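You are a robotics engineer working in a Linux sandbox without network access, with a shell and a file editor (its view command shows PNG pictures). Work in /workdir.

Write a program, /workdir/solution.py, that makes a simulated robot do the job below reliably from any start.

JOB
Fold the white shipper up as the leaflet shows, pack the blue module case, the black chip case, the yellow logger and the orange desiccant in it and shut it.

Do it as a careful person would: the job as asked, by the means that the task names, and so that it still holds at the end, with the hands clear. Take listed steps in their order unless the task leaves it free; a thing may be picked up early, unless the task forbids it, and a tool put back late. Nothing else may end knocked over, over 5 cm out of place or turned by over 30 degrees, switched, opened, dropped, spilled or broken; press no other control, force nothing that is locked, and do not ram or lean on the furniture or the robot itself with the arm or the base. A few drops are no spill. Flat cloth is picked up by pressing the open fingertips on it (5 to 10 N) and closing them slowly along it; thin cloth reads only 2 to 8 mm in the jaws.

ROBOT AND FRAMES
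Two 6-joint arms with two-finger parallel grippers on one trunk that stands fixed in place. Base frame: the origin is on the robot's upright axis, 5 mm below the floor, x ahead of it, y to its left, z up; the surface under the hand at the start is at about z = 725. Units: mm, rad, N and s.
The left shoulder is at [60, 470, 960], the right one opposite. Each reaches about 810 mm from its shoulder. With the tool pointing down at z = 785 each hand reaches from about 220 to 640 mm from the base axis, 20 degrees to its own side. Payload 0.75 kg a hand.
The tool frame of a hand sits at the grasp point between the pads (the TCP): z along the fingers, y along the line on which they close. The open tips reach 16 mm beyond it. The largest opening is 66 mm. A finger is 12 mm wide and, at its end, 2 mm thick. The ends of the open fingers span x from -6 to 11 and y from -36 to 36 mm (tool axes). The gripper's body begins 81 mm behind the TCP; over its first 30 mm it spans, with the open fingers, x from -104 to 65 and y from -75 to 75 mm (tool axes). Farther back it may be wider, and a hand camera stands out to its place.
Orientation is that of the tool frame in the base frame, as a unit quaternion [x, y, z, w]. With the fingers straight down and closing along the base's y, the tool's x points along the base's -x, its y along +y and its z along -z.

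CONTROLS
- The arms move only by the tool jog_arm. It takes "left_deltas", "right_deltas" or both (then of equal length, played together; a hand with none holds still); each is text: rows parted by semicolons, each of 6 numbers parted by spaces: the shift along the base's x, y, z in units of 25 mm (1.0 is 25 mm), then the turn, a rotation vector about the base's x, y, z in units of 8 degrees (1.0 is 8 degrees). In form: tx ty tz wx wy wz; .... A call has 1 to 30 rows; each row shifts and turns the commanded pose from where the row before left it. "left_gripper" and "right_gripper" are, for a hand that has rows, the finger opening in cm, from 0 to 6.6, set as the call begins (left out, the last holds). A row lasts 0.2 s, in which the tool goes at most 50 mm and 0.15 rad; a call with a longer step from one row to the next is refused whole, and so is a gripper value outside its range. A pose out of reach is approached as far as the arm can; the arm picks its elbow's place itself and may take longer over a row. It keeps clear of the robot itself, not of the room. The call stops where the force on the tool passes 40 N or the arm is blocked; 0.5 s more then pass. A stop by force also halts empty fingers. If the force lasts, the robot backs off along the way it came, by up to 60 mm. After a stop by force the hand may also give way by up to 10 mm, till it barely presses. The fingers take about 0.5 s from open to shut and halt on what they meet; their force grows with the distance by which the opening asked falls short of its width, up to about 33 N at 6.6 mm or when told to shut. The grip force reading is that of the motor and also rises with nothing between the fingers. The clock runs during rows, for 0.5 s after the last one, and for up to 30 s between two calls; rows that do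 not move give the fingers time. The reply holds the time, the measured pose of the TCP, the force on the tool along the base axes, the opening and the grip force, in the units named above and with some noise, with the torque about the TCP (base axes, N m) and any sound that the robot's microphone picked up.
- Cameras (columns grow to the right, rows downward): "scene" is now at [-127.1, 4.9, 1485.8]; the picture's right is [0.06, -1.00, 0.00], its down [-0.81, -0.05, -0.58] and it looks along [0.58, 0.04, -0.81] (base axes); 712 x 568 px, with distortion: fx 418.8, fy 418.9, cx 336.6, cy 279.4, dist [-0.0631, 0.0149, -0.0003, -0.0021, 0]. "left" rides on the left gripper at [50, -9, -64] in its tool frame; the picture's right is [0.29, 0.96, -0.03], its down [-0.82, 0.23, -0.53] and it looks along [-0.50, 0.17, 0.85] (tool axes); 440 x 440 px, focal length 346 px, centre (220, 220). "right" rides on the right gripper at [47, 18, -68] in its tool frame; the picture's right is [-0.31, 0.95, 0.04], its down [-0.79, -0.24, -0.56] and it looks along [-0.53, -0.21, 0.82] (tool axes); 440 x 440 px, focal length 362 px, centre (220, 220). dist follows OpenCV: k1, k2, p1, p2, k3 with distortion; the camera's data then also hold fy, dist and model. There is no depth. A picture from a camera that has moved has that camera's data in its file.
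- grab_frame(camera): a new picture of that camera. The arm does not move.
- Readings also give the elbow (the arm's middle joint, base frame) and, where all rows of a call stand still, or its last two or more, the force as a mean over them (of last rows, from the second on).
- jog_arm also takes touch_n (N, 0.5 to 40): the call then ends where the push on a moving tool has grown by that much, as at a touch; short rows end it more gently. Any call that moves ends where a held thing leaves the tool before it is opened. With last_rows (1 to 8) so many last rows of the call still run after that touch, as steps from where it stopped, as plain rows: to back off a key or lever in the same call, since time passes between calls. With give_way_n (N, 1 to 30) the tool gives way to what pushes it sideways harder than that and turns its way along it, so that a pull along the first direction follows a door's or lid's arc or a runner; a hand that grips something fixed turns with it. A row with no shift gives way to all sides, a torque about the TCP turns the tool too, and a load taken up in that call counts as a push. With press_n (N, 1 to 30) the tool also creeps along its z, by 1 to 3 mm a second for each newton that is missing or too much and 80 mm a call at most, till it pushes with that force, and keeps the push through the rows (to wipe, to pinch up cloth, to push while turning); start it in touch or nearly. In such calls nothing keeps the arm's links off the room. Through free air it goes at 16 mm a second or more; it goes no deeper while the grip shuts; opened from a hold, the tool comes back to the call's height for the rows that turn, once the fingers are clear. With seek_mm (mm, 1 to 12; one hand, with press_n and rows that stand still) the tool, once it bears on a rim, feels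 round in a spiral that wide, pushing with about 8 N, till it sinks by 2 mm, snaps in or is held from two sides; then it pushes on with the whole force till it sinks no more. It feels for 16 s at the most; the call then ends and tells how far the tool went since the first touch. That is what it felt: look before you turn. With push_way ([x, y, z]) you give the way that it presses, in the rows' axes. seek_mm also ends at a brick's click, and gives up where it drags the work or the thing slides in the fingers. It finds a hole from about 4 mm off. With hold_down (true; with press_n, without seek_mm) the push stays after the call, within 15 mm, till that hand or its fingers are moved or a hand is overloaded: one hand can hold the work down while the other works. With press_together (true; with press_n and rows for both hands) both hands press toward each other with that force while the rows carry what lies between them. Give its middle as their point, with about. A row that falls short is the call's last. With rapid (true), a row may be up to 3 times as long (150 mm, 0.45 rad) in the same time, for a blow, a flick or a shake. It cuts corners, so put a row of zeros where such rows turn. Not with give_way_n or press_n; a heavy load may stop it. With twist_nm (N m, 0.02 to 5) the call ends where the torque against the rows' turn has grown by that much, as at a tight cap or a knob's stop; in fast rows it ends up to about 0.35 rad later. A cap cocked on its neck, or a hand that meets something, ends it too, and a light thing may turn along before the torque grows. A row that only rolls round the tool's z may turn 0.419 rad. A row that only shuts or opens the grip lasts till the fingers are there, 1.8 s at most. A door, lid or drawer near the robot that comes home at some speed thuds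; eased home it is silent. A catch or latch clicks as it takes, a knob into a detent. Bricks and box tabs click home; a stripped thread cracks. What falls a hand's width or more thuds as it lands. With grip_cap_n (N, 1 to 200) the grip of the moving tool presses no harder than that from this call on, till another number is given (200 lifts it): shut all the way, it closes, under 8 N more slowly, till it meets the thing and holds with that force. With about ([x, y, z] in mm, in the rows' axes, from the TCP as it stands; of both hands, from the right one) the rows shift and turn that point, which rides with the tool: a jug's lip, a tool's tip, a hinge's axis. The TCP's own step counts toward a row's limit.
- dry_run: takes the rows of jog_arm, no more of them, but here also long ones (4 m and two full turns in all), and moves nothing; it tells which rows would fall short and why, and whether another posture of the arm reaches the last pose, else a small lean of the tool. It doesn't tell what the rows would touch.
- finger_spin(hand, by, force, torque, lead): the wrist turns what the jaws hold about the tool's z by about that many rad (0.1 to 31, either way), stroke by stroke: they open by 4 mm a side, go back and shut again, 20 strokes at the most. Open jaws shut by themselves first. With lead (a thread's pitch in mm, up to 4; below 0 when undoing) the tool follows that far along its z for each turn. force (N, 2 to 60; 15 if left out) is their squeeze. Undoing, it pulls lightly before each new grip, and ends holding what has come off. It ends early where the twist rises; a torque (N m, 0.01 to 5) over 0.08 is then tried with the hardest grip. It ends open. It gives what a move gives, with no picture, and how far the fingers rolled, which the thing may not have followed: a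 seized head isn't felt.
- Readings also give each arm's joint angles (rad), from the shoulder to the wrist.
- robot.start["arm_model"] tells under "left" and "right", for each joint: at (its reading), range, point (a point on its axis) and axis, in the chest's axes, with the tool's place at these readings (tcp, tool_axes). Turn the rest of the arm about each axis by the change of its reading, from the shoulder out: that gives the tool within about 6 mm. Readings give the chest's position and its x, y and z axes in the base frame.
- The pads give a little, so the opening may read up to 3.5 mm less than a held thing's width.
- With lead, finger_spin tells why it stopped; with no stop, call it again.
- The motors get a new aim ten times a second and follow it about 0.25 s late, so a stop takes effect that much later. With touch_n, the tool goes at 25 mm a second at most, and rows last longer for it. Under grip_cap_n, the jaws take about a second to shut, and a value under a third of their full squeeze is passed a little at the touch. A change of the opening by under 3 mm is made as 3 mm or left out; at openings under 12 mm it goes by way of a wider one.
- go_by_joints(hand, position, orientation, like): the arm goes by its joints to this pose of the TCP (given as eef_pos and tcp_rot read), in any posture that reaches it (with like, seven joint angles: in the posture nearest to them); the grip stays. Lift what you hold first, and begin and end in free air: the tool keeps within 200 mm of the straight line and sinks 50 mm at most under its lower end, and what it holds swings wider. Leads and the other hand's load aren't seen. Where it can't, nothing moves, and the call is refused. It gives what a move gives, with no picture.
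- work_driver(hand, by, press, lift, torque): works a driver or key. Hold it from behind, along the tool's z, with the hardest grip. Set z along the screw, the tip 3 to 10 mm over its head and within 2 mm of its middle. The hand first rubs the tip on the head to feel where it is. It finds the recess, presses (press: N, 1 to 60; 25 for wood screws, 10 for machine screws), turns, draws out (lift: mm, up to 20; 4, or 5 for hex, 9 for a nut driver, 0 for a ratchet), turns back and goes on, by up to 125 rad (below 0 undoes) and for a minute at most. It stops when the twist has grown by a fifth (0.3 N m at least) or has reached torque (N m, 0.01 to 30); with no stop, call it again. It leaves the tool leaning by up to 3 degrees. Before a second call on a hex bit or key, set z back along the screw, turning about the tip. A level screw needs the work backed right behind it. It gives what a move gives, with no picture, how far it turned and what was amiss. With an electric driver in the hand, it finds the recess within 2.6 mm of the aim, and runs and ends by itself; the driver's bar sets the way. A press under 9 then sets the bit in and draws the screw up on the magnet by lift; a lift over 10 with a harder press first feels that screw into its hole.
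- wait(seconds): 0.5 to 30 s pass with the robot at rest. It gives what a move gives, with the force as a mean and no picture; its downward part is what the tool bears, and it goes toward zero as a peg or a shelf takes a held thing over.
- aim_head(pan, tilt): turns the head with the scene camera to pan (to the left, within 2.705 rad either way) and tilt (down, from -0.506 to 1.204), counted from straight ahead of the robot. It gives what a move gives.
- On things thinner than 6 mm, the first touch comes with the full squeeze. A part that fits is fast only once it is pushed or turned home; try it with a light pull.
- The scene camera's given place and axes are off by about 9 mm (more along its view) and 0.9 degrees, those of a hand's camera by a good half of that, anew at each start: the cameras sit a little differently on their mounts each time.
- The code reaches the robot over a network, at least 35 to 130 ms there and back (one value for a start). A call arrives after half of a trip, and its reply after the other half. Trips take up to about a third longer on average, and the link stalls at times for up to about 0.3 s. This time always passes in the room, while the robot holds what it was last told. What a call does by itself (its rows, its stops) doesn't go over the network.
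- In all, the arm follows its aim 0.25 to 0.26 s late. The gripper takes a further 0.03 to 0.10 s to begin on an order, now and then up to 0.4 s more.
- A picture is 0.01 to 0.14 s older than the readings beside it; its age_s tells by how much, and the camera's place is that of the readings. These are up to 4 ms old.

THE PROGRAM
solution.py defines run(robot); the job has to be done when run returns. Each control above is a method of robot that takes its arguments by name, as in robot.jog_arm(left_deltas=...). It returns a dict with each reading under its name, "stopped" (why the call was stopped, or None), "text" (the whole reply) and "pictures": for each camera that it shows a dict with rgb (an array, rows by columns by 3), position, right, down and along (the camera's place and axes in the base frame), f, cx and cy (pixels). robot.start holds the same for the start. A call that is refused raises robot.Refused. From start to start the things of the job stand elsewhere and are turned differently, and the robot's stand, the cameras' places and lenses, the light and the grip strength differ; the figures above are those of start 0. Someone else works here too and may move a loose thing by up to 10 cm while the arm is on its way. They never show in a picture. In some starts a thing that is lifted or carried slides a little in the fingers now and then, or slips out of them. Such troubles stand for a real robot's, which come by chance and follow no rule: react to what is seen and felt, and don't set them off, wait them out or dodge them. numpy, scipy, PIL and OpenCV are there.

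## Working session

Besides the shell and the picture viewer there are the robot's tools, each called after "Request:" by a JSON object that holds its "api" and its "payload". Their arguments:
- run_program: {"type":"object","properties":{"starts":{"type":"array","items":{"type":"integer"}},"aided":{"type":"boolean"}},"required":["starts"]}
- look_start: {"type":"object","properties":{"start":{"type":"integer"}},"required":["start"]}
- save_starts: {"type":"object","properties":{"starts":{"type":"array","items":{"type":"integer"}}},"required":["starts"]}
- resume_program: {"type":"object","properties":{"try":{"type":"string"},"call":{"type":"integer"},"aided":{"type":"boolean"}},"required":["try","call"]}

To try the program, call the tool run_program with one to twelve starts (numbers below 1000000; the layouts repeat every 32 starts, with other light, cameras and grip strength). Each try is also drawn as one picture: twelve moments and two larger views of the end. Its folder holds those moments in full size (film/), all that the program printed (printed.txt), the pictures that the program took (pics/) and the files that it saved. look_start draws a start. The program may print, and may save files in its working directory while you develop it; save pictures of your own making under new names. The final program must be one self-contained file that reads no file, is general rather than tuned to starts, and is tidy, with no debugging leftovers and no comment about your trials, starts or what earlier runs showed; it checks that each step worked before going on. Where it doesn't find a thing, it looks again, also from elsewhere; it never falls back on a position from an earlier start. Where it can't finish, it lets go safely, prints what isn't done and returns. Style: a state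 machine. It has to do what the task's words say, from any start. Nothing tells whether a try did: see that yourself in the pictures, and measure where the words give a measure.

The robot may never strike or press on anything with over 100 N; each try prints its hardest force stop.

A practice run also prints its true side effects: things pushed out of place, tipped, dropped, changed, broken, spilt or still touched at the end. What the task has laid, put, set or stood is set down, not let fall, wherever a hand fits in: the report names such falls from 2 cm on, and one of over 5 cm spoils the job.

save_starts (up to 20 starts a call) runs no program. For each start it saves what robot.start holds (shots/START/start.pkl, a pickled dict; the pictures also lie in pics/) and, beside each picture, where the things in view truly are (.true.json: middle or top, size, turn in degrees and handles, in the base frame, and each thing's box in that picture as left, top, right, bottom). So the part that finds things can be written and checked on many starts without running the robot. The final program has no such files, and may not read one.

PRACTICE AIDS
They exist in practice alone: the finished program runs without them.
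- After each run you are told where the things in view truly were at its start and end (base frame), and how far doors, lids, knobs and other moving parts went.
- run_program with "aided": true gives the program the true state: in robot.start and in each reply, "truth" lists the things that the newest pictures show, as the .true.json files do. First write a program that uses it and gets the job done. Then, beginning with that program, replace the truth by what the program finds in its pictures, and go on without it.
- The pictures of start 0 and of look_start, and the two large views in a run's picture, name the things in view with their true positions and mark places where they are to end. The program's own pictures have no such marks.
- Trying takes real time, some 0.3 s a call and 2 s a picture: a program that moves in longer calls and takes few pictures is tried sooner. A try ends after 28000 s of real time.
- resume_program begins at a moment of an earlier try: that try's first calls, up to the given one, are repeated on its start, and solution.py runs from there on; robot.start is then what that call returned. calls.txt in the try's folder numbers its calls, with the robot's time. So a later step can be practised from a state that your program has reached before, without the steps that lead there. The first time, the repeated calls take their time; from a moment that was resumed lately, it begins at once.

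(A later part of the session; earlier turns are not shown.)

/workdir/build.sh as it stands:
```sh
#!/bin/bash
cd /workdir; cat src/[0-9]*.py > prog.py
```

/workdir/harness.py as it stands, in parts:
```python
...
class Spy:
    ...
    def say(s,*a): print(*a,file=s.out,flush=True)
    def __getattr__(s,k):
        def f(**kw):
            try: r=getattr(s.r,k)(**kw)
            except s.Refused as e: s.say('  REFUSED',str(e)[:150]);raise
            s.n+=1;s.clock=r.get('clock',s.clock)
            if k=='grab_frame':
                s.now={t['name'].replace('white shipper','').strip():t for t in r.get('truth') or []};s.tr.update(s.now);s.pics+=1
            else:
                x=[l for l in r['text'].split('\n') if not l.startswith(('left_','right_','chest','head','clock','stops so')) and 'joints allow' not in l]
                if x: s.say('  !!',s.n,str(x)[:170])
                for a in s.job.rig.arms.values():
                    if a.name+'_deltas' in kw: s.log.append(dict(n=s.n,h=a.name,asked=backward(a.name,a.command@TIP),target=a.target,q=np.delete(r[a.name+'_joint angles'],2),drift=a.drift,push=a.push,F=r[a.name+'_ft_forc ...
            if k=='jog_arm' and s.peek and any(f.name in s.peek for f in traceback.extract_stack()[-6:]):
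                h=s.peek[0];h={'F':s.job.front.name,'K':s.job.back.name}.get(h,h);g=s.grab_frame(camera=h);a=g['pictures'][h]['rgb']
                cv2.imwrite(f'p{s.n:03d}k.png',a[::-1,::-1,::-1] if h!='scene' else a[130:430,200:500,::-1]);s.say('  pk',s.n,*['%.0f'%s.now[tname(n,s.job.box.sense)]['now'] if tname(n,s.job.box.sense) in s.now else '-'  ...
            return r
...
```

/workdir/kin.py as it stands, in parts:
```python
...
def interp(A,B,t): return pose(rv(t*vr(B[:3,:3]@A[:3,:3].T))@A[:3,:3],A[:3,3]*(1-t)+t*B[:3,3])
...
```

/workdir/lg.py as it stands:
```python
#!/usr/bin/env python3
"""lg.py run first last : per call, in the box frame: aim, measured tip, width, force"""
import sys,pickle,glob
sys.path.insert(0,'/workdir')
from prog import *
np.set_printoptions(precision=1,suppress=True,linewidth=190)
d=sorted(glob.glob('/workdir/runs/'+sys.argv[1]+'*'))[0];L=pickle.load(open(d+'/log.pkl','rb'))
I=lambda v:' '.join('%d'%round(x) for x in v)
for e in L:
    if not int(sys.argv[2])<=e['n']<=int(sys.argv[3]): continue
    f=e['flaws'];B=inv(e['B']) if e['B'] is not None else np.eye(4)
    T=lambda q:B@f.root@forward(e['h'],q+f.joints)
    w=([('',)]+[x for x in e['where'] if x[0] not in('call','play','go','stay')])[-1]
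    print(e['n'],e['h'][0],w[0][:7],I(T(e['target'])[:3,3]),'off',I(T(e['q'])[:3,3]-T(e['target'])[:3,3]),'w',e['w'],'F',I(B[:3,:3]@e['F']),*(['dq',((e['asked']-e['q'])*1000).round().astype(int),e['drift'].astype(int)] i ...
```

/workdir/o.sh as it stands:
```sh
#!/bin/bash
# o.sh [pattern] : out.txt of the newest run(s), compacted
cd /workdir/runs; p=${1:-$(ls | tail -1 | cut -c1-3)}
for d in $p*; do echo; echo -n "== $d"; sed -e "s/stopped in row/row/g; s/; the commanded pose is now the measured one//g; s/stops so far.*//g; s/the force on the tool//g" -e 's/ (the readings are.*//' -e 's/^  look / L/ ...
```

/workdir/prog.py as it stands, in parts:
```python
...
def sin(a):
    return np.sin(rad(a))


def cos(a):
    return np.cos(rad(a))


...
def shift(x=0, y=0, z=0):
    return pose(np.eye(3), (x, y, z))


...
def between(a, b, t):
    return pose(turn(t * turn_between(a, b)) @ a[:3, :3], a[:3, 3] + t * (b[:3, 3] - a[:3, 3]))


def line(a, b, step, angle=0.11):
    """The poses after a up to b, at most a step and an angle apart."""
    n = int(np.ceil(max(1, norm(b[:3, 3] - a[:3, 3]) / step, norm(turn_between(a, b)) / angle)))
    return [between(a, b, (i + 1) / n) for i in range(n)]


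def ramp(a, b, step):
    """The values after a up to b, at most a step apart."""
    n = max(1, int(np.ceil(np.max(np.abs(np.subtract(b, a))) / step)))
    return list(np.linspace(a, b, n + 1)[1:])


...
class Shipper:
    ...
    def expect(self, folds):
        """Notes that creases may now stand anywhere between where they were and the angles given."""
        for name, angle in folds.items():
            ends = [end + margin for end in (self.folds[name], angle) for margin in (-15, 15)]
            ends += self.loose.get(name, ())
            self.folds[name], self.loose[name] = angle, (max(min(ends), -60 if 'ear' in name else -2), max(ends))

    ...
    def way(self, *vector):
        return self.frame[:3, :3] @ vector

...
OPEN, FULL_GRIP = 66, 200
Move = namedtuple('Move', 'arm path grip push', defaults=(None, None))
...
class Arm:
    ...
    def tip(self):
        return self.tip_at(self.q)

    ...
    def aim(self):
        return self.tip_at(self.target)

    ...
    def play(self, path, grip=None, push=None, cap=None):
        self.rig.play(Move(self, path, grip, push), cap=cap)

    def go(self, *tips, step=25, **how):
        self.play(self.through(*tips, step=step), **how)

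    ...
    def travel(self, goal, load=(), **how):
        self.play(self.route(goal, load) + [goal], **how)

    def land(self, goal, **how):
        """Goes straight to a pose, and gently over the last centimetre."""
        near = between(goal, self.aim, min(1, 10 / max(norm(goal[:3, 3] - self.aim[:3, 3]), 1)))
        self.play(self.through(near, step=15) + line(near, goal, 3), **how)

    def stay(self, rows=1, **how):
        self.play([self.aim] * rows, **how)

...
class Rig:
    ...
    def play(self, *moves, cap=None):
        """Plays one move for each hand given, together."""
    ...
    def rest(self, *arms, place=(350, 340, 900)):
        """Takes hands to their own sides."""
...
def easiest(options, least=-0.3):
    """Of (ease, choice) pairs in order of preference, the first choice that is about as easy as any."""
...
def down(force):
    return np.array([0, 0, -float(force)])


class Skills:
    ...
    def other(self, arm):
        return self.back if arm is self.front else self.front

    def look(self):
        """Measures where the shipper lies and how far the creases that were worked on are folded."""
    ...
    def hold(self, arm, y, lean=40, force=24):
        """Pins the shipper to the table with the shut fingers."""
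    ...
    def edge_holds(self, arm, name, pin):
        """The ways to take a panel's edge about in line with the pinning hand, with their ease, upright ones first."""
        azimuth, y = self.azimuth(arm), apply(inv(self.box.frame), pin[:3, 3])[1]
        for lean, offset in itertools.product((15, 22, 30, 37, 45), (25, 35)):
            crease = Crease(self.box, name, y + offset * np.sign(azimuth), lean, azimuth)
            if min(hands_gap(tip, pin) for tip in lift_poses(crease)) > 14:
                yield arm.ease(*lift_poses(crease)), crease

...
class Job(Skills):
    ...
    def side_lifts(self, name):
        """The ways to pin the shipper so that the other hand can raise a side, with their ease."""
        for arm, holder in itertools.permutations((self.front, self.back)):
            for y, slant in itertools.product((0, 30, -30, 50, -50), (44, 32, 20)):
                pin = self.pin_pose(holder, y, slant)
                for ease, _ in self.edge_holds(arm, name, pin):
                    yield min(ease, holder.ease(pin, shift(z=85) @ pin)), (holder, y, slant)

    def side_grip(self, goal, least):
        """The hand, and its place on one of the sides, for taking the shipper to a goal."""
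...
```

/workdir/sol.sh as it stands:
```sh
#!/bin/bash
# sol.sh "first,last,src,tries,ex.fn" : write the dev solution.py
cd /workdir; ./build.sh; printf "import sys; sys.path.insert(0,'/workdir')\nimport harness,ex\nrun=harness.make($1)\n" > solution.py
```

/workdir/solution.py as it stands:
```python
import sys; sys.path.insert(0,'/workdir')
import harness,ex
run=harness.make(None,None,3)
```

Request:
{"api": "run_program", "payload": {"starts": [4,5,10,28], "aided": true}}

```text
start 4: the program ran to its end; ended at 1378 s after 597 calls; force stops 2, the hardest at 40 N; side effects: shipper right front ear is still touched; shipper left side is still touched; picture: runs/095_start4/film.png
truly, at the start (base frame, mm): white shipper middle [457.0, -125.0, 727.0], turned 35.0 degrees; blue module case middle [607.0, -408.0, 733.0], turned 83.0 degrees; white shipper inside top [456.0, -124.0, 728.0], turned 35.0 degrees; black chip case middle [489.0, 293.0, 734.0], turned -96.0 degrees; yellow logger middle [392.0, 414.0, 734.0], turned -62.0 degrees; orange desiccant middle [303.0, -411.0, 735.0], turned 161.0 degrees; white shipper lid middle [331.0, 52.0, 727.0], turned to 0.0 degrees (shut 90.0, open 0.0); white shipper lid flap middle [273.0, 135.0, 727.0], turned to 0.0 degrees (shut 90.0, open 0.0); white shipper right lid wing middle [424.0, 122.0, 727.0], turned to 0.0 degrees (shut 90.0, open 0.0); white shipper back wall middle [393.0, -34.0, 727.0], turned to -0.0 degrees (shut 90.0, open 0.0); white shipper left lid wing middle [235.0, -12.0, 727.0], turned to 0.0 degrees (shut 90.0, open 0.0); white shipper left side middle [354.0, -198.0, 727.0], turned to 0.0 degrees (shut 90.0, open 0.0); white shipper right back ear middle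 [496.0, 38.0, 727.0], turned to 0.0 degrees (shut 90.0, open 0.0); white shipper left front ear middle [419.0, -290.0, 727.0], turned to -0.0 degrees (shut 90.0, open 0.0); white shipper left back ear middle [290.0, -108.0, 727.0], turned to 0.0 degrees (shut 90.0, open 0.0); white shipper front wall middle [521.0, -216.0, 727.0], turned to -0.0 degrees (shut 90.0, open 0.0)
truly, at the end (base frame, mm): white shipper middle [413.0, -60.0, 729.0], turned 1.0 degrees; blue module case middle [607.0, -408.0, 733.0], turned 83.0 degrees; yellow logger middle [392.0, 414.0, 734.0], turned -62.0 degrees; orange desiccant middle [303.0, -411.0, 735.0], turned 161.0 degrees; white shipper right front ear middle [487.0, -143.0, 757.0], turned to 88.4 degrees (shut 90.0, open 0.0); white shipper left front ear middle [342.0, -149.0, 752.0], turned to 82.2 degrees (shut 90.0, open 0.0); white shipper front wall middle [415.0, -171.0, 735.0], turned to 13.1 degrees (shut 90.0, open 0.0); white shipper inner wall middle [414.0, -190.0, 768.0], turned to 64.0 degrees (shut 90.0, open 0.0); white shipper wall top middle [415.0, -197.0, 743.0], turned to 36.1 degrees (shut 90.0, open 0.0); white shipper left side middle [311.0, -62.0, 751.0], turned to 89.7 degrees (shut 90.0, open 0.0); white shipper right side middle [515.0, -59.0, 757.0], turned to 87.7 degrees (shut 90.0, open 0.0); white shipper right back ear middle [486.0, 22.0, 757.0], turned to 94.7 degrees (shut 90.0, open 0.0); white shipper back wall middle [412.0, 51.0, 730.0], turned to 0.4 degrees (shut 90.0, open 0.0); white shipper lid middle [410.0, 157.0, 730.0], turned to 0.0 degrees (shut 90.0, open 0.0); white shipper left lid wing middle [294.0, 158.0, 727.0], turned to 0.3 degrees (shut 90.0, open 0.0); white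 shipper right lid wing middle [526.0, 162.0, 734.0], turned to 0.5 degrees (shut 90.0, open 0.0)
truly, parts that move: white shipper lid turns from 90 (shut) to 0 (open) degrees: 0 at the start, -0.1 to 1.7 on the way, 0 at the end; white shipper lid flap turns from 90 (shut) to 0 (open) degrees: 0 at the start, 0 to 0.1 on the way, 0.1 at the end; white shipper right lid wing turns from 90 (shut) to 0 (open) degrees: 0 at the start, 0 to 0.6 on the way, 0.5 at the end; white shipper back wall turns from 90 (shut) to 0 (open) degrees: -0 at the start, -0.8 to 1.6 on the way, 0.4 at the end; white shipper left lid wing turns from 90 (shut) to 0 (open) degrees: 0 at the start, 0 to 0.3 on the way, 0.3 at the end; white shipper left side turns from 90 (shut) to 0 (open) degrees: 0 at the start, 0 to 158.9 on the way, 89.7 at the end; white shipper right back ear turns from 90 (shut) to 0 (open) degrees: 0 at the start, -25.9 to 159.2 on the way, 94.7 at the end; white shipper left front ear turns from 90 (shut) to 0 (open) degrees: -0 at the start, -72.5 to 138.6 on the way, 82.2 at the end

start 5: the program ran to its end; ended at 751 s after 390 calls; force stops 0; side effects: shipper is still touched; picture: runs/095_start5/film.png
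truly, at the start (base frame, mm): white shipper middle [448.0, -92.0, 726.0], turned 33.0 degrees; blue module case middle [337.0, 446.0, 734.0], turned -40.0 degrees; white shipper inside top [447.0, -91.0, 728.0], turned 33.0 degrees; black chip case middle [534.0, 261.0, 733.0], turned 125.0 degrees; yellow logger middle [494.0, -440.0, 734.0], turned -24.0 degrees; orange desiccant middle [401.0, -312.0, 735.0], turned -64.0 degrees; white shipper left side middle [342.0, -160.0, 726.0], turned to 0.0 degrees (shut 90.0, open 0.0); white shipper left front ear middle [403.0, -255.0, 726.0], turned to -0.0 degrees (shut 90.0, open 0.0); white shipper front wall middle [509.0, -186.0, 726.0], turned to -0.0 degrees (shut 90.0, open 0.0); white shipper left back ear middle [282.0, -67.0, 726.0], turned to 0.0 degrees (shut 90.0, open 0.0); white shipper wall top middle [524.0, -209.0, 726.0], turned to -0.0 degrees (shut 90.0, open 0.0); white shipper inner wall middle [538.0, -232.0, 726.0], turned to -0.0 degrees (shut 90.0, open 0.0); white shipper back wall middle [388.0, 2.0, 726.0], turned to -0.0 degrees (shut 90.0, open 0.0); white shipper lid middle [331.0, 91.0, 726.0], turned to -0.0 degrees (shut 90.0, open 0.0); white shipper right lid wing middle [427.0, 156.0, 726.0], turned to 0.0 degrees (shut 90.0, open 0.0); white shipper lid flap middle [276.0, 176.0, 726.0], turned to 0.0 degrees (shut 90.0, open 0.0)
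truly, at the end (base frame, mm): white shipper middle [440.0, -90.0, 726.0], turned 41.0 degrees; blue module case middle [337.0, 446.0, 734.0], turned -40.0 degrees; white shipper inside top [439.0, -89.0, 728.0], turned 41.0 degrees; black chip case middle [459.0, 429.0, 733.0], turned 150.0 degrees; yellow logger middle [494.0, -440.0, 734.0], turned -24.0 degrees; orange desiccant middle [389.0, -429.0, 735.0], turned -64.0 degrees; white shipper front wall middle [513.0, -174.0, 726.0], turned to 0.0 degrees (shut 90.0, open 0.0); white shipper back wall middle [368.0, -6.0, 726.0], turned to 0.0 degrees (shut 90.0, open 0.0); white shipper right side middle [536.0, -8.0, 726.0], turned to 0.2 degrees (shut 90.0, open 0.0); white shipper left side middle [345.0, -172.0, 726.0], turned to 0.0 degrees (shut 90.0, open 0.0); white shipper wall top middle [531.0, -196.0, 726.0], turned to -0.0 degrees (shut 90.0, open 0.0); white shipper inner wall middle [549.0, -216.0, 726.0], turned to -0.0 degrees (shut 90.0, open 0.0); white shipper right front ear middle [609.0, -93.0, 726.0], turned to 0.0 degrees (shut 90.0, open 0.0); white shipper left front ear middle [418.0, -257.0, 726.0], turned to 0.0 degrees (shut 90.0, open 0.0); white shipper right back ear middle [464.0, 76.0, 726.0], turned to 0.0 degrees (shut 90.0, open 0.0); white shipper left back ear middle [273.0, -88.0, 726.0], turned to 0.0 degrees (shut 90.0, open 0.0)
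truly, parts that move: white shipper left side turns from 90 (shut) to 0 (open) degrees: 0 at the start, 0 to 0 on the way, 0 at the end; white shipper left front ear turns from 90 (shut) to 0 (open) degrees: -0 at the start, -0 to -0 on the way, 0 at the end; white shipper front wall turns from 90 (shut) to 0 (open) degrees: -0 at the start, -0 to 0.1 on the way, 0 at the end; white shipper left back ear turns from 90 (shut) to 0 (open) degrees: 0 at the start, 0 to 0 on the way, 0 at the end; white shipper wall top turns from 90 (shut) to 0 (open) degrees: -0 at the start, -0 to -0 on the way, -0 at the end; white shipper inner wall turns from 90 (shut) to 0 (open) degrees: -0 at the start, -0 to -0 on the way, -0 at the end; white shipper back wall turns from 90 (shut) to 0 (open) degrees: -0 at the start, -0 to -0 on the way, 0 at the end; white shipper lid turns from 90 (shut) to 0 (open) degrees: -0 at the start, -0 to -0 on the way, 0 at the end

start 10: the program ran to its end; ended at 540 s after 310 calls; force stops 0; side effects: shipper is still touched; picture: runs/095_start10/film.png
truly, at the start (base frame, mm): white shipper middle [477.0, 22.0, 716.0], turned 179.0 degrees; blue module case middle [531.0, 472.0, 723.0], turned 70.0 degrees; white shipper inside top [477.0, 20.0, 717.0], turned 179.0 degrees; black chip case middle [321.0, -405.0, 723.0], turned -74.0 degrees; yellow logger middle [259.0, -496.0, 723.0], turned -22.0 degrees; orange desiccant middle [506.0, 309.0, 724.0], turned 175.0 degrees; white shipper right front ear middle [353.0, 136.0, 716.0], turned to -0.0 degrees (shut 90.0, open 0.0); white shipper wall top middle [479.0, 161.0, 716.0], turned to -0.0 degrees (shut 90.0, open 0.0); white shipper front wall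 middle [479.0, 133.0, 716.0], turned to -0.0 degrees (shut 90.0, open 0.0); white shipper inner wall middle [480.0, 188.0, 716.0], turned to -0.0 degrees (shut 90.0, open 0.0); white shipper right side middle [351.0, 24.0, 716.0], turned to 0.0 degrees (shut 90.0, open 0.0); white shipper right lid wing middle [357.0, -197.0, 716.0], turned to 0.0 degrees (shut 90.0, open 0.0); white shipper lid middle [473.0, -196.0, 716.0], turned to 0.0 degrees (shut 90.0, open 0.0); white shipper right back ear middle [349.0, -87.0, 716.0], turned to 0.0 degrees (shut 90.0, open 0.0); white shipper left front ear middle [605.0, 132.0, 716.0], turned to -0.0 degrees (shut 90.0, open 0.0); white shipper lid flap middle [471.0, -297.0, 716.0], turned to 0.0 degrees (shut 90.0, open 0.0)
truly, at the end (base frame, mm): white shipper middle [485.0, 21.0, 716.0], turned 176.0 degrees; blue module case middle [531.0, 472.0, 723.0], turned 70.0 degrees; white shipper inside top [485.0, 19.0, 717.0], turned 176.0 degrees; black chip case middle [321.0, -405.0, 723.0], turned -74.0 degrees; yellow logger middle [259.0, -496.0, 723.0], turned -22.0 degrees; orange desiccant middle [506.0, 309.0, 724.0], turned 175.0 degrees; white shipper back wall middle [476.0, -90.0, 716.0], turned to 0.0 degrees (shut 90.0, open 0.0); white shipper front wall middle [493.0, 132.0, 716.0], turned to 0.1 degrees (shut 90.0, open 0.0); white shipper right side middle [359.0, 31.0, 716.0], turned to 0.0 degrees (shut 90.0, open 0.0); white shipper left side middle [611.0, 11.0, 716.0], turned to 0.0 degrees (shut 90.0, open 0.0); white shipper wall top middle [495.0, 160.0, 716.0], turned to -0.0 degrees (shut 90.0, open 0.0); white shipper right back ear middle [351.0, -80.0, 716.0], turned to 0.1 degrees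 (shut 90.0, open 0.0); white shipper right front ear middle [368.0, 143.0, 716.0], turned to 0.0 degrees (shut 90.0, open 0.0); white shipper left front ear middle [619.0, 124.0, 716.0], turned to 0.0 degrees (shut 90.0, open 0.0); white shipper inner wall middle [497.0, 187.0, 716.0], turned to -0.0 degrees (shut 90.0, open 0.0); white shipper lid middle [468.0, -196.0, 716.0], turned to -0.0 degrees (shut 90.0, open 0.0)
truly, parts that move: white shipper right front ear turns from 90 (shut) to 0 (open) degrees: -0 at the start, -0 to -0 on the way, 0 at the end; white shipper wall top turns from 90 (shut) to 0 (open) degrees: -0 at the start, -0 to -0 on the way, -0 at the end; white shipper front wall turns from 90 (shut) to 0 (open) degrees: -0 at the start, -0 to 0.1 on the way, 0.1 at the end; white shipper inner wall turns from 90 (shut) to 0 (open) degrees: -0 at the start, -0 to -0 on the way, -0 at the end; white shipper right side turns from 90 (shut) to 0 (open) degrees: 0 at the start, 0 to 0.1 on the way, 0 at the end; white shipper right lid wing turns from 90 (shut) to 0 (open) degrees: 0 at the start, 0 to 0 on the way, 0 at the end; white shipper lid turns from 90 (shut) to 0 (open) degrees: 0 at the start, 0 to 0 on the way, -0 at the end; white shipper right back ear turns from 90 (shut) to 0 (open) degrees: 0 at the start, 0 to 0.1 on the way, 0.1 at the end

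start 28: the program ran to its end; ended at 366 s after 202 calls; force stops 0; side effects: shipper is still touched; picture: runs/095_start28/film.png
truly, at the start (base frame, mm): white shipper middle [392.0, -98.0, 719.0], turned 176.0 degrees; blue module case middle [408.0, -509.0, 725.0], turned 18.0 degrees; white shipper inside top [392.0, -100.0, 720.0], turned 176.0 degrees; black chip case middle [249.0, -550.0, 727.0], turned -149.0 degrees; yellow logger middle [555.0, 170.0, 727.0], turned 21.0 degrees; orange desiccant middle [337.0, 196.0, 727.0], turned 62.0 degrees; white shipper front wall middle [400.0, 13.0, 719.0], turned to -0.0 degrees (shut 90.0, open 0.0); white shipper wall top middle [401.0, 41.0, 719.0], turned to -0.0 degrees (shut 90.0, open 0.0); white shipper inner wall middle [403.0, 68.0, 719.0], turned to -0.0 degrees (shut 90.0, open 0.0); white shipper right front ear middle [274.0, 22.0, 719.0], turned to -0.0 degrees (shut 90.0, open 0.0); white shipper right side middle [267.0, -90.0, 719.0], turned to 0.0 degrees (shut 90.0, open 0.0); white shipper left front ear middle [525.0, 6.0, 719.0], turned to -0.0 degrees (shut 90.0, open 0.0); white shipper lid middle [379.0, -315.0, 719.0], turned to 0.0 degrees (shut 90.0, open 0.0); white shipper lid flap middle [372.0, -416.0, 719.0], turned to 0.0 degrees (shut 90.0, open 0.0); white shipper back wall middle [385.0, -209.0, 719.0], turned to -0.0 degrees (shut 90.0, open 0.0); white shipper left side middle [518.0, -106.0, 719.0], turned to 0.0 degrees (shut 90.0, open 0.0)
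truly, at the end (base frame, mm): white shipper middle [407.0, 62.0, 719.0], turned -178.0 degrees; blue module case middle [408.0, -509.0, 725.0], turned 18.0 degrees; white shipper inside top [407.0, 60.0, 720.0], turned -178.0 degrees; black chip case middle [249.0, -550.0, 727.0], turned -149.0 degrees; yellow logger middle [417.0, 437.0, 727.0], turned 151.0 degrees; orange desiccant middle [536.0, 436.0, 727.0], turned 62.0 degrees; white shipper back wall middle [411.0, -49.0, 719.0], turned to 0.0 degrees (shut 90.0, open 0.0); white shipper left side middle [525.0, 66.0, 737.0], turned to 46.7 degrees (shut 90.0, open 0.0); white shipper right side middle [281.0, 57.0, 719.0], turned to 1.1 degrees (shut 90.0, open 0.0); white shipper front wall middle [403.0, 173.0, 719.0], turned to 0.0 degrees (shut 90.0, open 0.0); white shipper right back ear middle [285.0, -53.0, 719.0], turned to 0.0 degrees (shut 90.0, open 0.0); white shipper wall top middle [402.0, 201.0, 719.0], turned to -0.0 degrees (shut 90.0, open 0.0); white shipper lid middle [415.0, -155.0, 719.0], turned to -0.0 degrees (shut 90.0, open 0.0); white shipper left front ear middle [521.0, 178.0, 737.0], turned to -0.0 degrees (shut 90.0, open 0.0); white shipper right front ear middle [277.0, 170.0, 720.0], turned to 0.3 degrees (shut 90.0, open 0.0); white shipper inner wall middle [401.0, 228.0, 719.0], turned to -0.0 degrees (shut 90.0, open 0.0)
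truly, parts that move: white shipper front wall turns from 90 (shut) to 0 (open) degrees: -0 at the start, -0 to 0.2 on the way, 0 at the end; white shipper wall top turns from 90 (shut) to 0 (open) degrees: -0 at the start, -0 to -0 on the way, -0 at the end; white shipper inner wall turns from 90 (shut) to 0 (open) degrees: -0 at the start, -0 to -0 on the way, -0 at the end; white shipper right front ear turns from 90 (shut) to 0 (open) degrees: -0 at the start, -0 to 0.3 on the way, 0.3 at the end; white shipper right side turns from 90 (shut) to 0 (open) degrees: 0 at the start, 0 to 1.1 on the way, 1.1 at the end; white shipper left front ear turns from 90 (shut) to 0 (open) degrees: -0 at the start, -0 to -0 on the way, -0 at the end; white shipper lid turns from 90 (shut) to 0 (open) degrees: 0 at the start, 0 to 0.1 on the way, -0 at the end; white shipper lid flap turns from 90 (shut) to 0 (open) degrees: 0 at the start, 0 to 0 on the way, 0 at the end
```

```bash
cd /workdir && ./o.sh | cut -c1-520; cat lq.py
```

```text
== 095_start10
0 survey:
58 clear:
60 square: | L78 ns=-1/0 | L88 ns=-1/0 | L99 ns=0/0 | L110 ns=-0/0 | L121 ns=-0/0 | L132 ns=-1/0 |  SETBACK 132 the near side does not come up [square, 1475, start_folds, 1188]
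135 recover:
149 clear:
150 square: | L169 ns=-0/0 | L179 ns=-0/0 | L189 ns=-0/0 | L199 ns=-0/0 | L210 ns=-1/0 | L220 ns=-1/0 |  SETBACK 220 the near side does not come up [square, 1475, start_folds, 1188]
223 recover:
237 clear:
238 square: | L256 ns=-0/0 | L266 ns=-0/0 | L277 ns=-0/0 | L287 ns=0/0 | L297 ns=-0/0 | L307 ns=-0/0 |  SETBACK 307 the near side does not come up [square, 1475, start_folds, 1188]
== 095_start28
0 survey:
58 clear: |  item 62 yello [556. 162.] err [ 0.6 -8.2] -1 [-2.8  1.2] |  item 76 orang [339. 190.] err [ 2.4 -6. ] -62 [-0.5 -1. ]
87 square: | L112 fs=12/12 | L129 fs=38/40 | L141 fs=47
141 sides: |  SETBACK 147 no hand reaches it [sides, 1496, start_folds, 1192, easiest, 1019]
150 recover:
164 clear:
165 square:
167 sides: |  SETBACK 173 no hand reaches it [sides, 1496, start_folds, 1192, easiest, 1019]
176 recover:
190 clear:
191 square:
193 sides: |  SETBACK 199 no hand reaches it [sides, 1496, start_folds, 1192, easiest, 1019]
== 095_start4
0 survey:
57 clear:
72 square: | L96 ns=-0/0 | L113 ns=0/0 | L130 ns=1/1 | L147 ns=32/33 | L159 ns=48/49
159 sides: | L179 fs=0/0 | L195 fs=0/0 | L211 fs=1/1 | L227 fs=2/1 | L243 fs=2/2 | L260 fs=35/34 | L284 fs=86/87 ffe=-13/-12 fbe=-16/-12 ns=84/80 nfe=-29/-28 nbe=-29/-29 | L296 ns=95/95 nfe=-34/-41 nbe=-36/-41
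296 clear:
300 square: | L311 ns=94/90
311 ears: | L331 fs=84/83 ffe=75/78 ns=91/87 nfe=77/82 | L339 fs=79/78 ffe=82/85 | L362 fs=82/81 fbe=84/88 ns=87/82 nbe=89/88 | L370 fs=76/75 fbe=105/95
373 front_wall: | L396 fw=-0/0 fbe=105/95 | L412 fw=-0/0 fbe=105/95 | L429 fw=-0/1 fbe=105/95 | L446 fw=0/0 fbe=105/95 | L463 fw=0/1 fbe=105/95 | L480 fw=20/20 fbe=105/95 | L489 fw=55/53 wt=16/35 iw=24/8 fbe=105/95
489 lock: |  !! 502 [row 1 right hand: the held thing left the tool] |  !! 504 [stopped right hand: the held thing left the tool] |  SETBACK 504 stopped right hand: the held thing left the tool [lock, 1564, go, 852, play, 849]
507 recover: | L521 fw=48 wt=97/36 iw=93/61 fs=87 ffe=93 ns=93 nfe=91/86
521 clear:
522 square: | L533 wt=97/36 iw=93/61 ns=95/90
533 lock: |  !! 550 [row 3 right hand:  passed its limit at 40 N |  SETBACK 550 row 3 right hand:  passed its limit at 40 N
553 recover: | L567 fw=40 wt=95/36 iw=97/61 fs=87 ffe=81 ns=91 nfe=82
567 clear:
568 square:
570 lock: |  !! 594 [row 3 left hand:  passed its limit at 40 N |  SETBACK 594 row 3 left hand:  passed its limit at 40 N
== 095_start5
0 survey:
57 clear: |  item 61 black [528. 263.] err [-6.1  1.5] 0 [-1.   5.4]
85 square: | L107 fs=0/0 | L117 fs=-0/0 | L128 fs=0/0 | L142 fs=0/0 | L153 fs=0/0 | L169 fs=0/0 |  SETBACK 169 the far side does not come up [square, 1475, start_folds, 1188]
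172 recover:
186 clear:
187 square: | L209 fs=0/0 | L226 fs=0/0 | L243 fs=0/0 | L259 fs=0/0 | L275 fs=0/0 | L285 fs=0/0 |  SETBACK 285 the far side does not come up [square, 1475, start_folds, 1188]
288 recover:
302 clear:
303 square: | L327 fs=0/0 | L337 fs=0/0 | L347 fs=0/0 | L361 fs=0/0 | L371 fs=0/0 | L387 fs=1/0 |  SETBACK 387 the far side does not come up [square, 1475, start_folds, 1188]
#!/usr/bin/env python3
"""lq.py run: per lift call: finger height error, N and lateral force from wrist deflection"""
import sys,glob;sys.path.insert(0,'/workdir')
from harness import *
def force(h,asked,q,fz,sig=2):
    P,A,T=chain(h,q);J=np.cross(A,T[:3,3]-P)/1000;tau=(asked-q+SAG*weight_torques(P,A,T))*STIFFNESS;k=[0,3,4];w=1/(PLAY*STIFFNESS)[k]
    return np.linalg.lstsq(np.vstack([J[k]*w[:,None],[0,0,1/sig]]),np.r_[tau[k]*w,fz/sig],rcond=None)[0]
if __name__=='__main__':
 for d in sorted(sum((glob.glob(f'/workdir/runs/{a}*') for a in sys.argv[1:]),[])):
  L=pickle.load(open(d+'/log.pkl','rb'));G=[];ln=lambda e:[w for w in e['where'] if w[0]=='lift'][0][1]
  for e in L:
    if any(w[0]=='lift' for w in e['where']) and e['w']>10:
        if not G or ln(e)<ln(G[-1][-1]): G.append([])
        G[-1].append(e)
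  for g in G:
    e=g[-1];b=Shipper(e['B']);f=e['flaws'];tip=lambda q:f.root@forward(e['h'],q+f.joints);g=[x for x in g if x['push'].any()]
    if len(g)<2: continue
    P=lambda c,q:max(c.place(tip(q)@shift(9,s*33,0)) for s in(1,-1))
    c=min((Crease(b,n,0,0,0) for n in ('far side','near side','front wall','far wing','near wing','flap')),key=lambda c:abs(P(c,g[0]['target'])[0]-c.length-5))
    z0=P(c,g[0]['q'])[1];o=[]
    for x in [g[k] for k in (2,4,6,8,10) if k<len(g)]:
        F=force(x['h'],x['asked'],x['q'],x['push'][2],6);u,z=P(c,x['q']);o.append('(%.0f %.1f N%.0f y%.0f z%.0f)'%(u-np.sqrt(max(0,c.length**2-(z-z0)**2)),z-z0,-F@b.way(*c.out),F@b.way(*np.abs(c.axis)),F[2]))
    print(d[-2:],g[0]['n'],e['h'][0],ab(c.name),'N%.0f'%norm(g[1]['push'][:2]),*o)
```

```bash
cd /workdir && export OMP_NUM_THREADS=1 OPENBLAS_NUM_THREADS=1; sed -i 's/for k in (2,4,6,8,10)/for k in (1,2,3,4,5,6)/' lq.py; ./lq.py 095_start10 | head -3 | cut -c1-200;  ./lq.py 095_start5 | head -4 | cut -c1-200; ./lq.py 095_start4 | sed -n '1,6p;11,12p;16p' | cut -c1-200; grep -n -A32 "def lift" good_prog.py | tail -33
```

```text
10 71 l ns N10 (-1 0.0 N9 y1 z-6) (-1 0.4 N12 y3 z-2) (-20 7.7 N2 y-0 z-2)
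10 81 l ns N11 (-1 0.9 N11 y2 z-5) (-1 0.1 N12 y1 z-2) (-28 8.9 N1 y1 z-0)
10 91 l ns N12 (-1 0.1 N10 y1 z-1) (-1 0.6 N11 y-1 z-2) (-1 0.7 N12 y0 z4) (-30 11.8 N-2 y-2 z-1)
t5 96 l fs N10 (-2 -0.3 N9 y-0 z-5) (-2 -0.2 N10 y0 z-3) (-2 3.6 N10 y1 z-4) (-2 7.2 N11 y5 z-2) (-1 10.9 N11 y2 z-3) (-72 11.0 N-1 y9 z5)
t5 110 l fs N11 (-1 -0.1 N10 y3 z-3) (-2 0.2 N12 y4 z-4) (-27 3.6 N6 y-2 z-2)
t5 120 l fs N12 (-1 0.6 N12 y3 z-11) (-1 -0.1 N13 y5 z-3) (-2 1.3 N12 y-3 z-3) (-70 3.5 N0 y4 z-1)
t5 131 l fs N9 (-1 0.2 N7 y-4 z-13) (-1 0.3 N9 y-1 z-5) (-2 3.7 N9 y1 z-2) (-1 8.2 N10 y4 z-3) (-2 9.7 N11 y8 z-4) (-63 12.2 N-1 y10 z3)
t4 83 r ns N10 (-0 0.2 N4 y-0 z-1) (-1 0.2 N9 y-0 z-1) (-1 1.5 N6 y-0 z3) (-0 4.5 N6 y-0 z3) (-1 8.6 N5 y-0 z1) (-7 18.5 N0 y-1 z1)
t4 99 r ns N11 (-0 0.2 N4 y-1 z-1) (-1 0.3 N10 y-0 z-1) (-1 1.0 N6 y-0 z4) (-1 4.0 N6 y-0 z3) (-1 7.2 N6 y-0 z4) (-1 10.8 N3 y-1 z4)
t4 116 r ns N12 (-0 0.2 N1 y-1 z2) (-1 0.2 N11 y-0 z-1) (-1 0.3 N6 y-1 z4) (-1 5.2 N6 y-0 z4) (-1 7.1 N5 y-1 z5) (-1 11.4 N5 y-1 z3)
t4 133 r ns N9 (3 -0.0 N5 y0 z-3) (1 -0.0 N3 y-0 z-1) (-1 2.8 N2 y-1 z3) (-1 5.5 N5 y-0 z3) (-1 8.0 N3 y-0 z4) (-1 11.9 N2 y-0 z4)
t4 168 r fs N10 (8 -0.2 N10 y-0 z-1) (4 1.0 N6 y2 z-3) (-1 0.9 N11 y-2 z3) (-1 7.1 N20 y-8 z7) (-2 10.7 N15 y-3 z4) (-33 7.6 N8 y-8 z9)
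t4 182 r fs N11 (3 1.2 N10 y0 z1) (3 0.6 N10 y1 z-2) (-1 1.5 N11 y-1 z4) (-1 8.6 N16 y-5 z4) (-1 9.5 N16 y-4 z5) (-2 14.0 N14 y-2 z1)
t4 382 r fw N7 (-1 0.3 N5 y1 z-3) (-1 0.4 N8 y1 z-4) (-1 6.5 N6 y-1 z-4) (-0 13.0 N5 y-4 z-3) (-1 20.8 N8 y1 z-4) (-1 30.7 N5 y-4 z-0)
t4 399 r fw N8 (-0 0.4 N7 y2 z-4) (-0 0.4 N8 y0 z-2) (-0 5.4 N7 y-1 z-2) (-0 14.4 N6 y-4 z-4) (-0 20.3 N8 y-1 z-6) (-1 28.2 N8 y-0 z-4)
t4 466 r fw N8 (-1 0.8 N11 y7 z-3) (-0 1.6 N13 y8 z-2) (-0 5.6 N12 y7 z-2) (-0 12.5 N7 y-1 z-4) (-0 21.1 N12 y5 z-2) (-1 28.3 N10 y3 z-3)
1094:    def lift(self, arm, crease, most, force):
1095-        """Raises a flat panel: a fingertip slides over the table against its edge and takes it up by friction."""
1096-        holder = self.back if arm is self.front else self.front
1097-        inward, pinning = -force * self.box.way(*crease.out), holder.push
1098-
1099-        def push(angle):
1100-            return (cos(angle) + 0.3 * sin(angle)) * inward + down(force * (sin(angle) - 0.3 * cos(angle)))
1101-
1102-        arm.travel(shift(z=70) @ crease.at_edge(0, 6), grip=OPEN)
1103-        arm.land(crease.at_edge(0, 6))
1104-        arm.press(down(8))
1105-        felt = shift(z=(arm.tip - crease.at_edge(0))[2, 3])
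1106-        self.box.expect({crease.name: 0.48 * most})
1107-        self.rig.play(Move(arm, line(arm.aim, felt @ crease.at_edge(0), 0.8), push=inward + down(3)),
1108-                      Move(holder, [holder.aim], push=pinning - 0.6 * inward))
1109-        for start, end in ((0, 2), (2, 30), (30, most)):
1110-            angles = ramp(start, end, 150 / crease.length)
1111-            arm.play([felt @ crease.at_edge(angle) for angle in angles], push=push(end) * (0.8 if end > 30 else 1))
1112-        self.rig.play(Move(arm, [arm.aim], push=down(0)), Move(holder, [holder.aim], push=pinning))
1113-        arm.rise(40)
1114-
1115-    def start_folds(self, arm, creases, most=70, least=20):
1116-        """Lifts flat panels until they stay up at an angle."""
1117-        for force in (17, 20, 15, 22, None):
1118-            flat = [crease for crease in creases if self.box.folds[crease.name] < least]
1119-            if not flat:
1120-                return
1121-            if force is None:
1122-                raise Setback(f'the {flat[0].name} does not come up')
1123-            for crease in flat:
1124-                self.lift(arm, crease, most, force * min(1, 50 / crease.length))
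1125-            self.rig.rest(arm)
1126-            self.look()
```

```bash
cd /workdir && export OMP_NUM_THREADS=1 OPENBLAS_NUM_THREADS=1; cp ex.py ex_old9.py; cat > ex.py <<'E'
from prog import *
import harness
def probe(j,spy,arm,crease,N,cap,angles,W=58,tag=''):
    holder=j.other(arm);inward,pinning=-j.box.way(*crease.out),holder.push;o=[];last={}
    call=j.rig.call
    def at(a,du=0): return crease.at(crease.length*cos(a)+du,crease.length*sin(a)+crease.corner,-8,-W/2)
    def push(angle):
        along, across = np.interp(angle, (25, 70), (N, N / 2)), min(13 * angle, 160) / crease.length
        return (along * cos(angle) + across * sin(angle)) * inward + down(along * sin(angle) - across * cos(angle))
    def rep(a):
        r=spy.last;w=r[arm.name+'_gripper_width'];s=np.sign(crease.outer)
        d=(arm.tip@[0,s*w/2,0,1]-at(a)@[0,s*W/2,0,1])[:3]
        o.append('(%.0f %.0f w%.0f g%.1f)'%(-d@inward,d[2],w,r[arm.name+'_grip_force']));return d
    arm.travel(at(0,5)@shift(z=-60),grip=W,cap=FULL_GRIP)
    arm.land(at(0,5));arm.stay(3,push=down(6));z=rep(0)[2]
    j.rig.play(Move(arm,line(arm.aim,shift(z=z)@at(0),1.3),push=N*inward+down(4)),Move(holder,[holder.aim],push=pinning-0.55*max(N,10)*inward));d=rep(0)
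    if cap: arm.stay(4,grip=0,cap=cap);rep(0)
    for s,e in zip([0]+angles,angles):
        arm.play([shift(z=z)@at(a) for a in ramp(s,e,130/crease.length)],push=push(e))
        if rep(e)@inward>12: break
    j.rig.play(Move(arm,[arm.aim],OPEN,down(0)),Move(holder,[holder.aim],push=pinning),cap=FULL_GRIP)
    arm.go(arm.aim@shift(z=-40))
    spy.say(' ',tag,'N',N,'cap',cap,*o)
def diag(j,spy):
    j.rig.rest();j.look()
    for share, least in ((1, 0.2), (0.5, 0.2), (0.25, 0.1), (0.25, -0.3)):
        with suppress(Setback):
            arm,crease=j.side_grip(between(j.box.frame,j.place,share),least);break
    holder,*pin=easiest(j.side_lifts(crease.name));j.hold(holder,*pin);arm=j.other(holder)
    crease=easiest(j.edge_holds(arm,crease.name,holder.aim));spy.say(crease.name,arm.name,pin,crease.point,crease.corner)
    for N,cap in ((10,0),(16,0),(8,3),(8,5),(8,7),(12,7)):
        probe(j,spy,arm,crease,N,cap,[4,8,12])
    j.rig.rest(arm);j.box.expect({crease.name:5});j.look()
    probe(j,spy,arm,crease,9,6,[12,24,45]);j.rig.rest(arm);j.box.expect({crease.name:15});j.look()
E
sed -i "s/s.n+=1;s.clock=r.get('clock',s.clock)/s.n+=1;s.clock=r.get('clock',s.clock);s.last=r/" harness.py; ./sol.sh "'095_start10/60','square',3,ex.diag"
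```

```text
(no output)
```

Request:
{"api": "resume_program", "payload": {"try": "095_start10", "call": 60, "aided": true}}

```text
start 10: the program ran to its end; ended at 165 s after 22 calls; force stops 1, the hardest at 40 N; side effects: shipper is still touched; picture: runs/096_start10/film.png
truly, at the start (base frame, mm): white shipper middle [477.0, 22.0, 716.0], turned 179.0 degrees; blue module case middle [531.0, 472.0, 723.0], turned 70.0 degrees; white shipper inside top [477.0, 20.0, 717.0], turned 179.0 degrees; black chip case middle [321.0, -405.0, 723.0], turned -74.0 degrees; yellow logger middle [259.0, -496.0, 723.0], turned -22.0 degrees; orange desiccant middle [506.0, 309.0, 724.0], turned 175.0 degrees; white shipper right front ear middle [353.0, 136.0, 716.0], turned to -0.0 degrees (shut 90.0, open 0.0); white shipper wall top middle [479.0, 161.0, 716.0], turned to -0.0 degrees (shut 90.0, open 0.0); white shipper front wall middle [479.0, 133.0, 716.0], turned to -0.0 degrees (shut 90.0, open 0.0); white shipper inner wall middle [480.0, 188.0, 716.0], turned to -0.0 degrees (shut 90.0, open 0.0); white shipper right side middle [351.0, 24.0, 716.0], turned to 0.0 degrees (shut 90.0, open 0.0); white shipper right lid wing middle [357.0, -197.0, 716.0], turned to 0.0 degrees (shut 90.0, open 0.0); white shipper lid middle [473.0, -196.0, 716.0], turned to 0.0 degrees (shut 90.0, open 0.0); white shipper right back ear middle [349.0, -87.0, 716.0], turned to 0.0 degrees (shut 90.0, open 0.0); white shipper left front ear middle [605.0, 132.0, 716.0], turned to -0.0 degrees (shut 90.0, open 0.0); white shipper lid flap middle [471.0, -297.0, 716.0], turned to 0.0 degrees (shut 90.0, open 0.0)
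truly, at the end (base frame, mm): white shipper middle [477.0, 22.0, 716.0], turned 179.0 degrees; blue module case middle [531.0, 472.0, 723.0], turned 70.0 degrees; white shipper inside top [477.0, 20.0, 717.0], turned 179.0 degrees; black chip case middle [321.0, -405.0, 723.0], turned -74.0 degrees; yellow logger middle [259.0, -496.0, 723.0], turned -22.0 degrees; orange desiccant middle [506.0, 309.0, 724.0], turned 175.0 degrees; white shipper right side middle [351.0, 25.0, 716.0], turned to 0.0 degrees (shut 90.0, open 0.0); white shipper right front ear middle [353.0, 137.0, 716.0], turned to 0.0 degrees (shut 90.0, open 0.0); white shipper back wall middle [474.0, -89.0, 716.0], turned to -0.0 degrees (shut 90.0, open 0.0); white shipper front wall middle [479.0, 133.0, 716.0], turned to 0.0 degrees (shut 90.0, open 0.0); white shipper left side middle [603.0, 19.0, 716.0], turned to 0.0 degrees (shut 90.0, open 0.0); white shipper right back ear middle [348.0, -86.0, 716.0], turned to 0.1 degrees (shut 90.0, open 0.0); white shipper wall top middle [480.0, 161.0, 716.0], turned to -0.0 degrees (shut 90.0, open 0.0); white shipper left front ear middle [605.0, 132.0, 716.0], turned to 0.0 degrees (shut 90.0, open 0.0); white shipper inner wall middle [481.0, 188.0, 716.0], turned to -0.0 degrees (shut 90.0, open 0.0); white shipper lid middle [472.0, -195.0, 716.0], turned to -0.0 degrees (shut 90.0, open 0.0)
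truly, parts that move: white shipper right front ear turns from 90 (shut) to 0 (open) degrees: -0 at the start, -0 to -0 on the way, 0 at the end; white shipper wall top turns from 90 (shut) to 0 (open) degrees: -0 at the start, -0 to -0 on the way, -0 at the end; white shipper front wall turns from 90 (shut) to 0 (open) degrees: -0 at the start, -0 to -0 on the way, 0 at the end; white shipper inner wall turns from 90 (shut) to 0 (open) degrees: -0 at the start, -0 to -0 on the way, -0 at the end; white shipper right side turns from 90 (shut) to 0 (open) degrees: 0 at the start, 0 to 8.6 on the way, 0 at the end; white shipper right lid wing turns from 90 (shut) to 0 (open) degrees: 0 at the start, 0 to 0 on the way, 0 at the end; white shipper lid turns from 90 (shut) to 0 (open) degrees: 0 at the start, 0 to 0 on the way, -0 at the end; white shipper right back ear turns from 90 (shut) to 0 (open) degrees: 0 at the start, 0 to 0.1 on the way, 0.1 at the end
```

```bash
cd /workdir && cat runs/096*/out.txt | cut -c1-220
```

```text
60 square
near side left [0, 44] [-101.5  -35.5    0. ] 2.3293714059226867
   N 10 cap 0 (4 0 w58 g0.2) (-1 0 w59 g4.2) (-1 -1 w59 g4.5) (-0 -2 w60 g5.7) (-0 -3 w60 g6.0)
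  !! 82 ['stopped in row 3 (right hand): the force on the tool passed its limit at 40 N (the readings are from after the stop); the commanded pose is now the measured one']
 cap=cap)
    ~~~~~~~~~~~~~^^^^^^^^^^^^^^^^^^^^^^^^^^^^^^^^^^^^^^^
  File "/workdir/prog.py", line 934, in play
    row = self.call('jog_arm', **settings,
                    **{f'{arm.name}_deltas': arm.rows(plan[:30]) for arm, plan in plans.items()})
  File "/workdir/prog.py", line 920, in call
    raise Setback(trouble)
prog.Setback: stopped in row 3 (right hand): the force on the tool passed its limit at 40 N (the readings are from after the stop); the commanded pose is now the measured one
```

```bash
cd /workdir && sed -i 's/j.hold(holder,\*pin)/j.hold(holder,*pin,force=17)/; s/0.55\*max(N,10)\*inward/0.5*max(N,10)*inward/' ex.py && ./lg.py 096 63 82 | grep -i " r" | cut -c1-150 | head -12
```

```text
63 r travel 0 0 94 off -1 -1 1 w 0.0 F -7 6 3
65 r land 0 0 9 off 0 0 0 w 0.0 F -7 6 5
66 r hold 0 0 9 off 1 -1 -1 w 0.0 F -7 6 20
67 r hold 1 -1 9 off 0 0 0 w 0.0 F 1 -1 24
72 r  0 0 9 off 0 1 -1 w 0.0 F 1 1 26
76 r  0 0 9 off 0 1 -1 w 0.0 F -3 1 26
81 r  0 0 9 off 0 0 -1 w 0.0 F 15 -6 24
```

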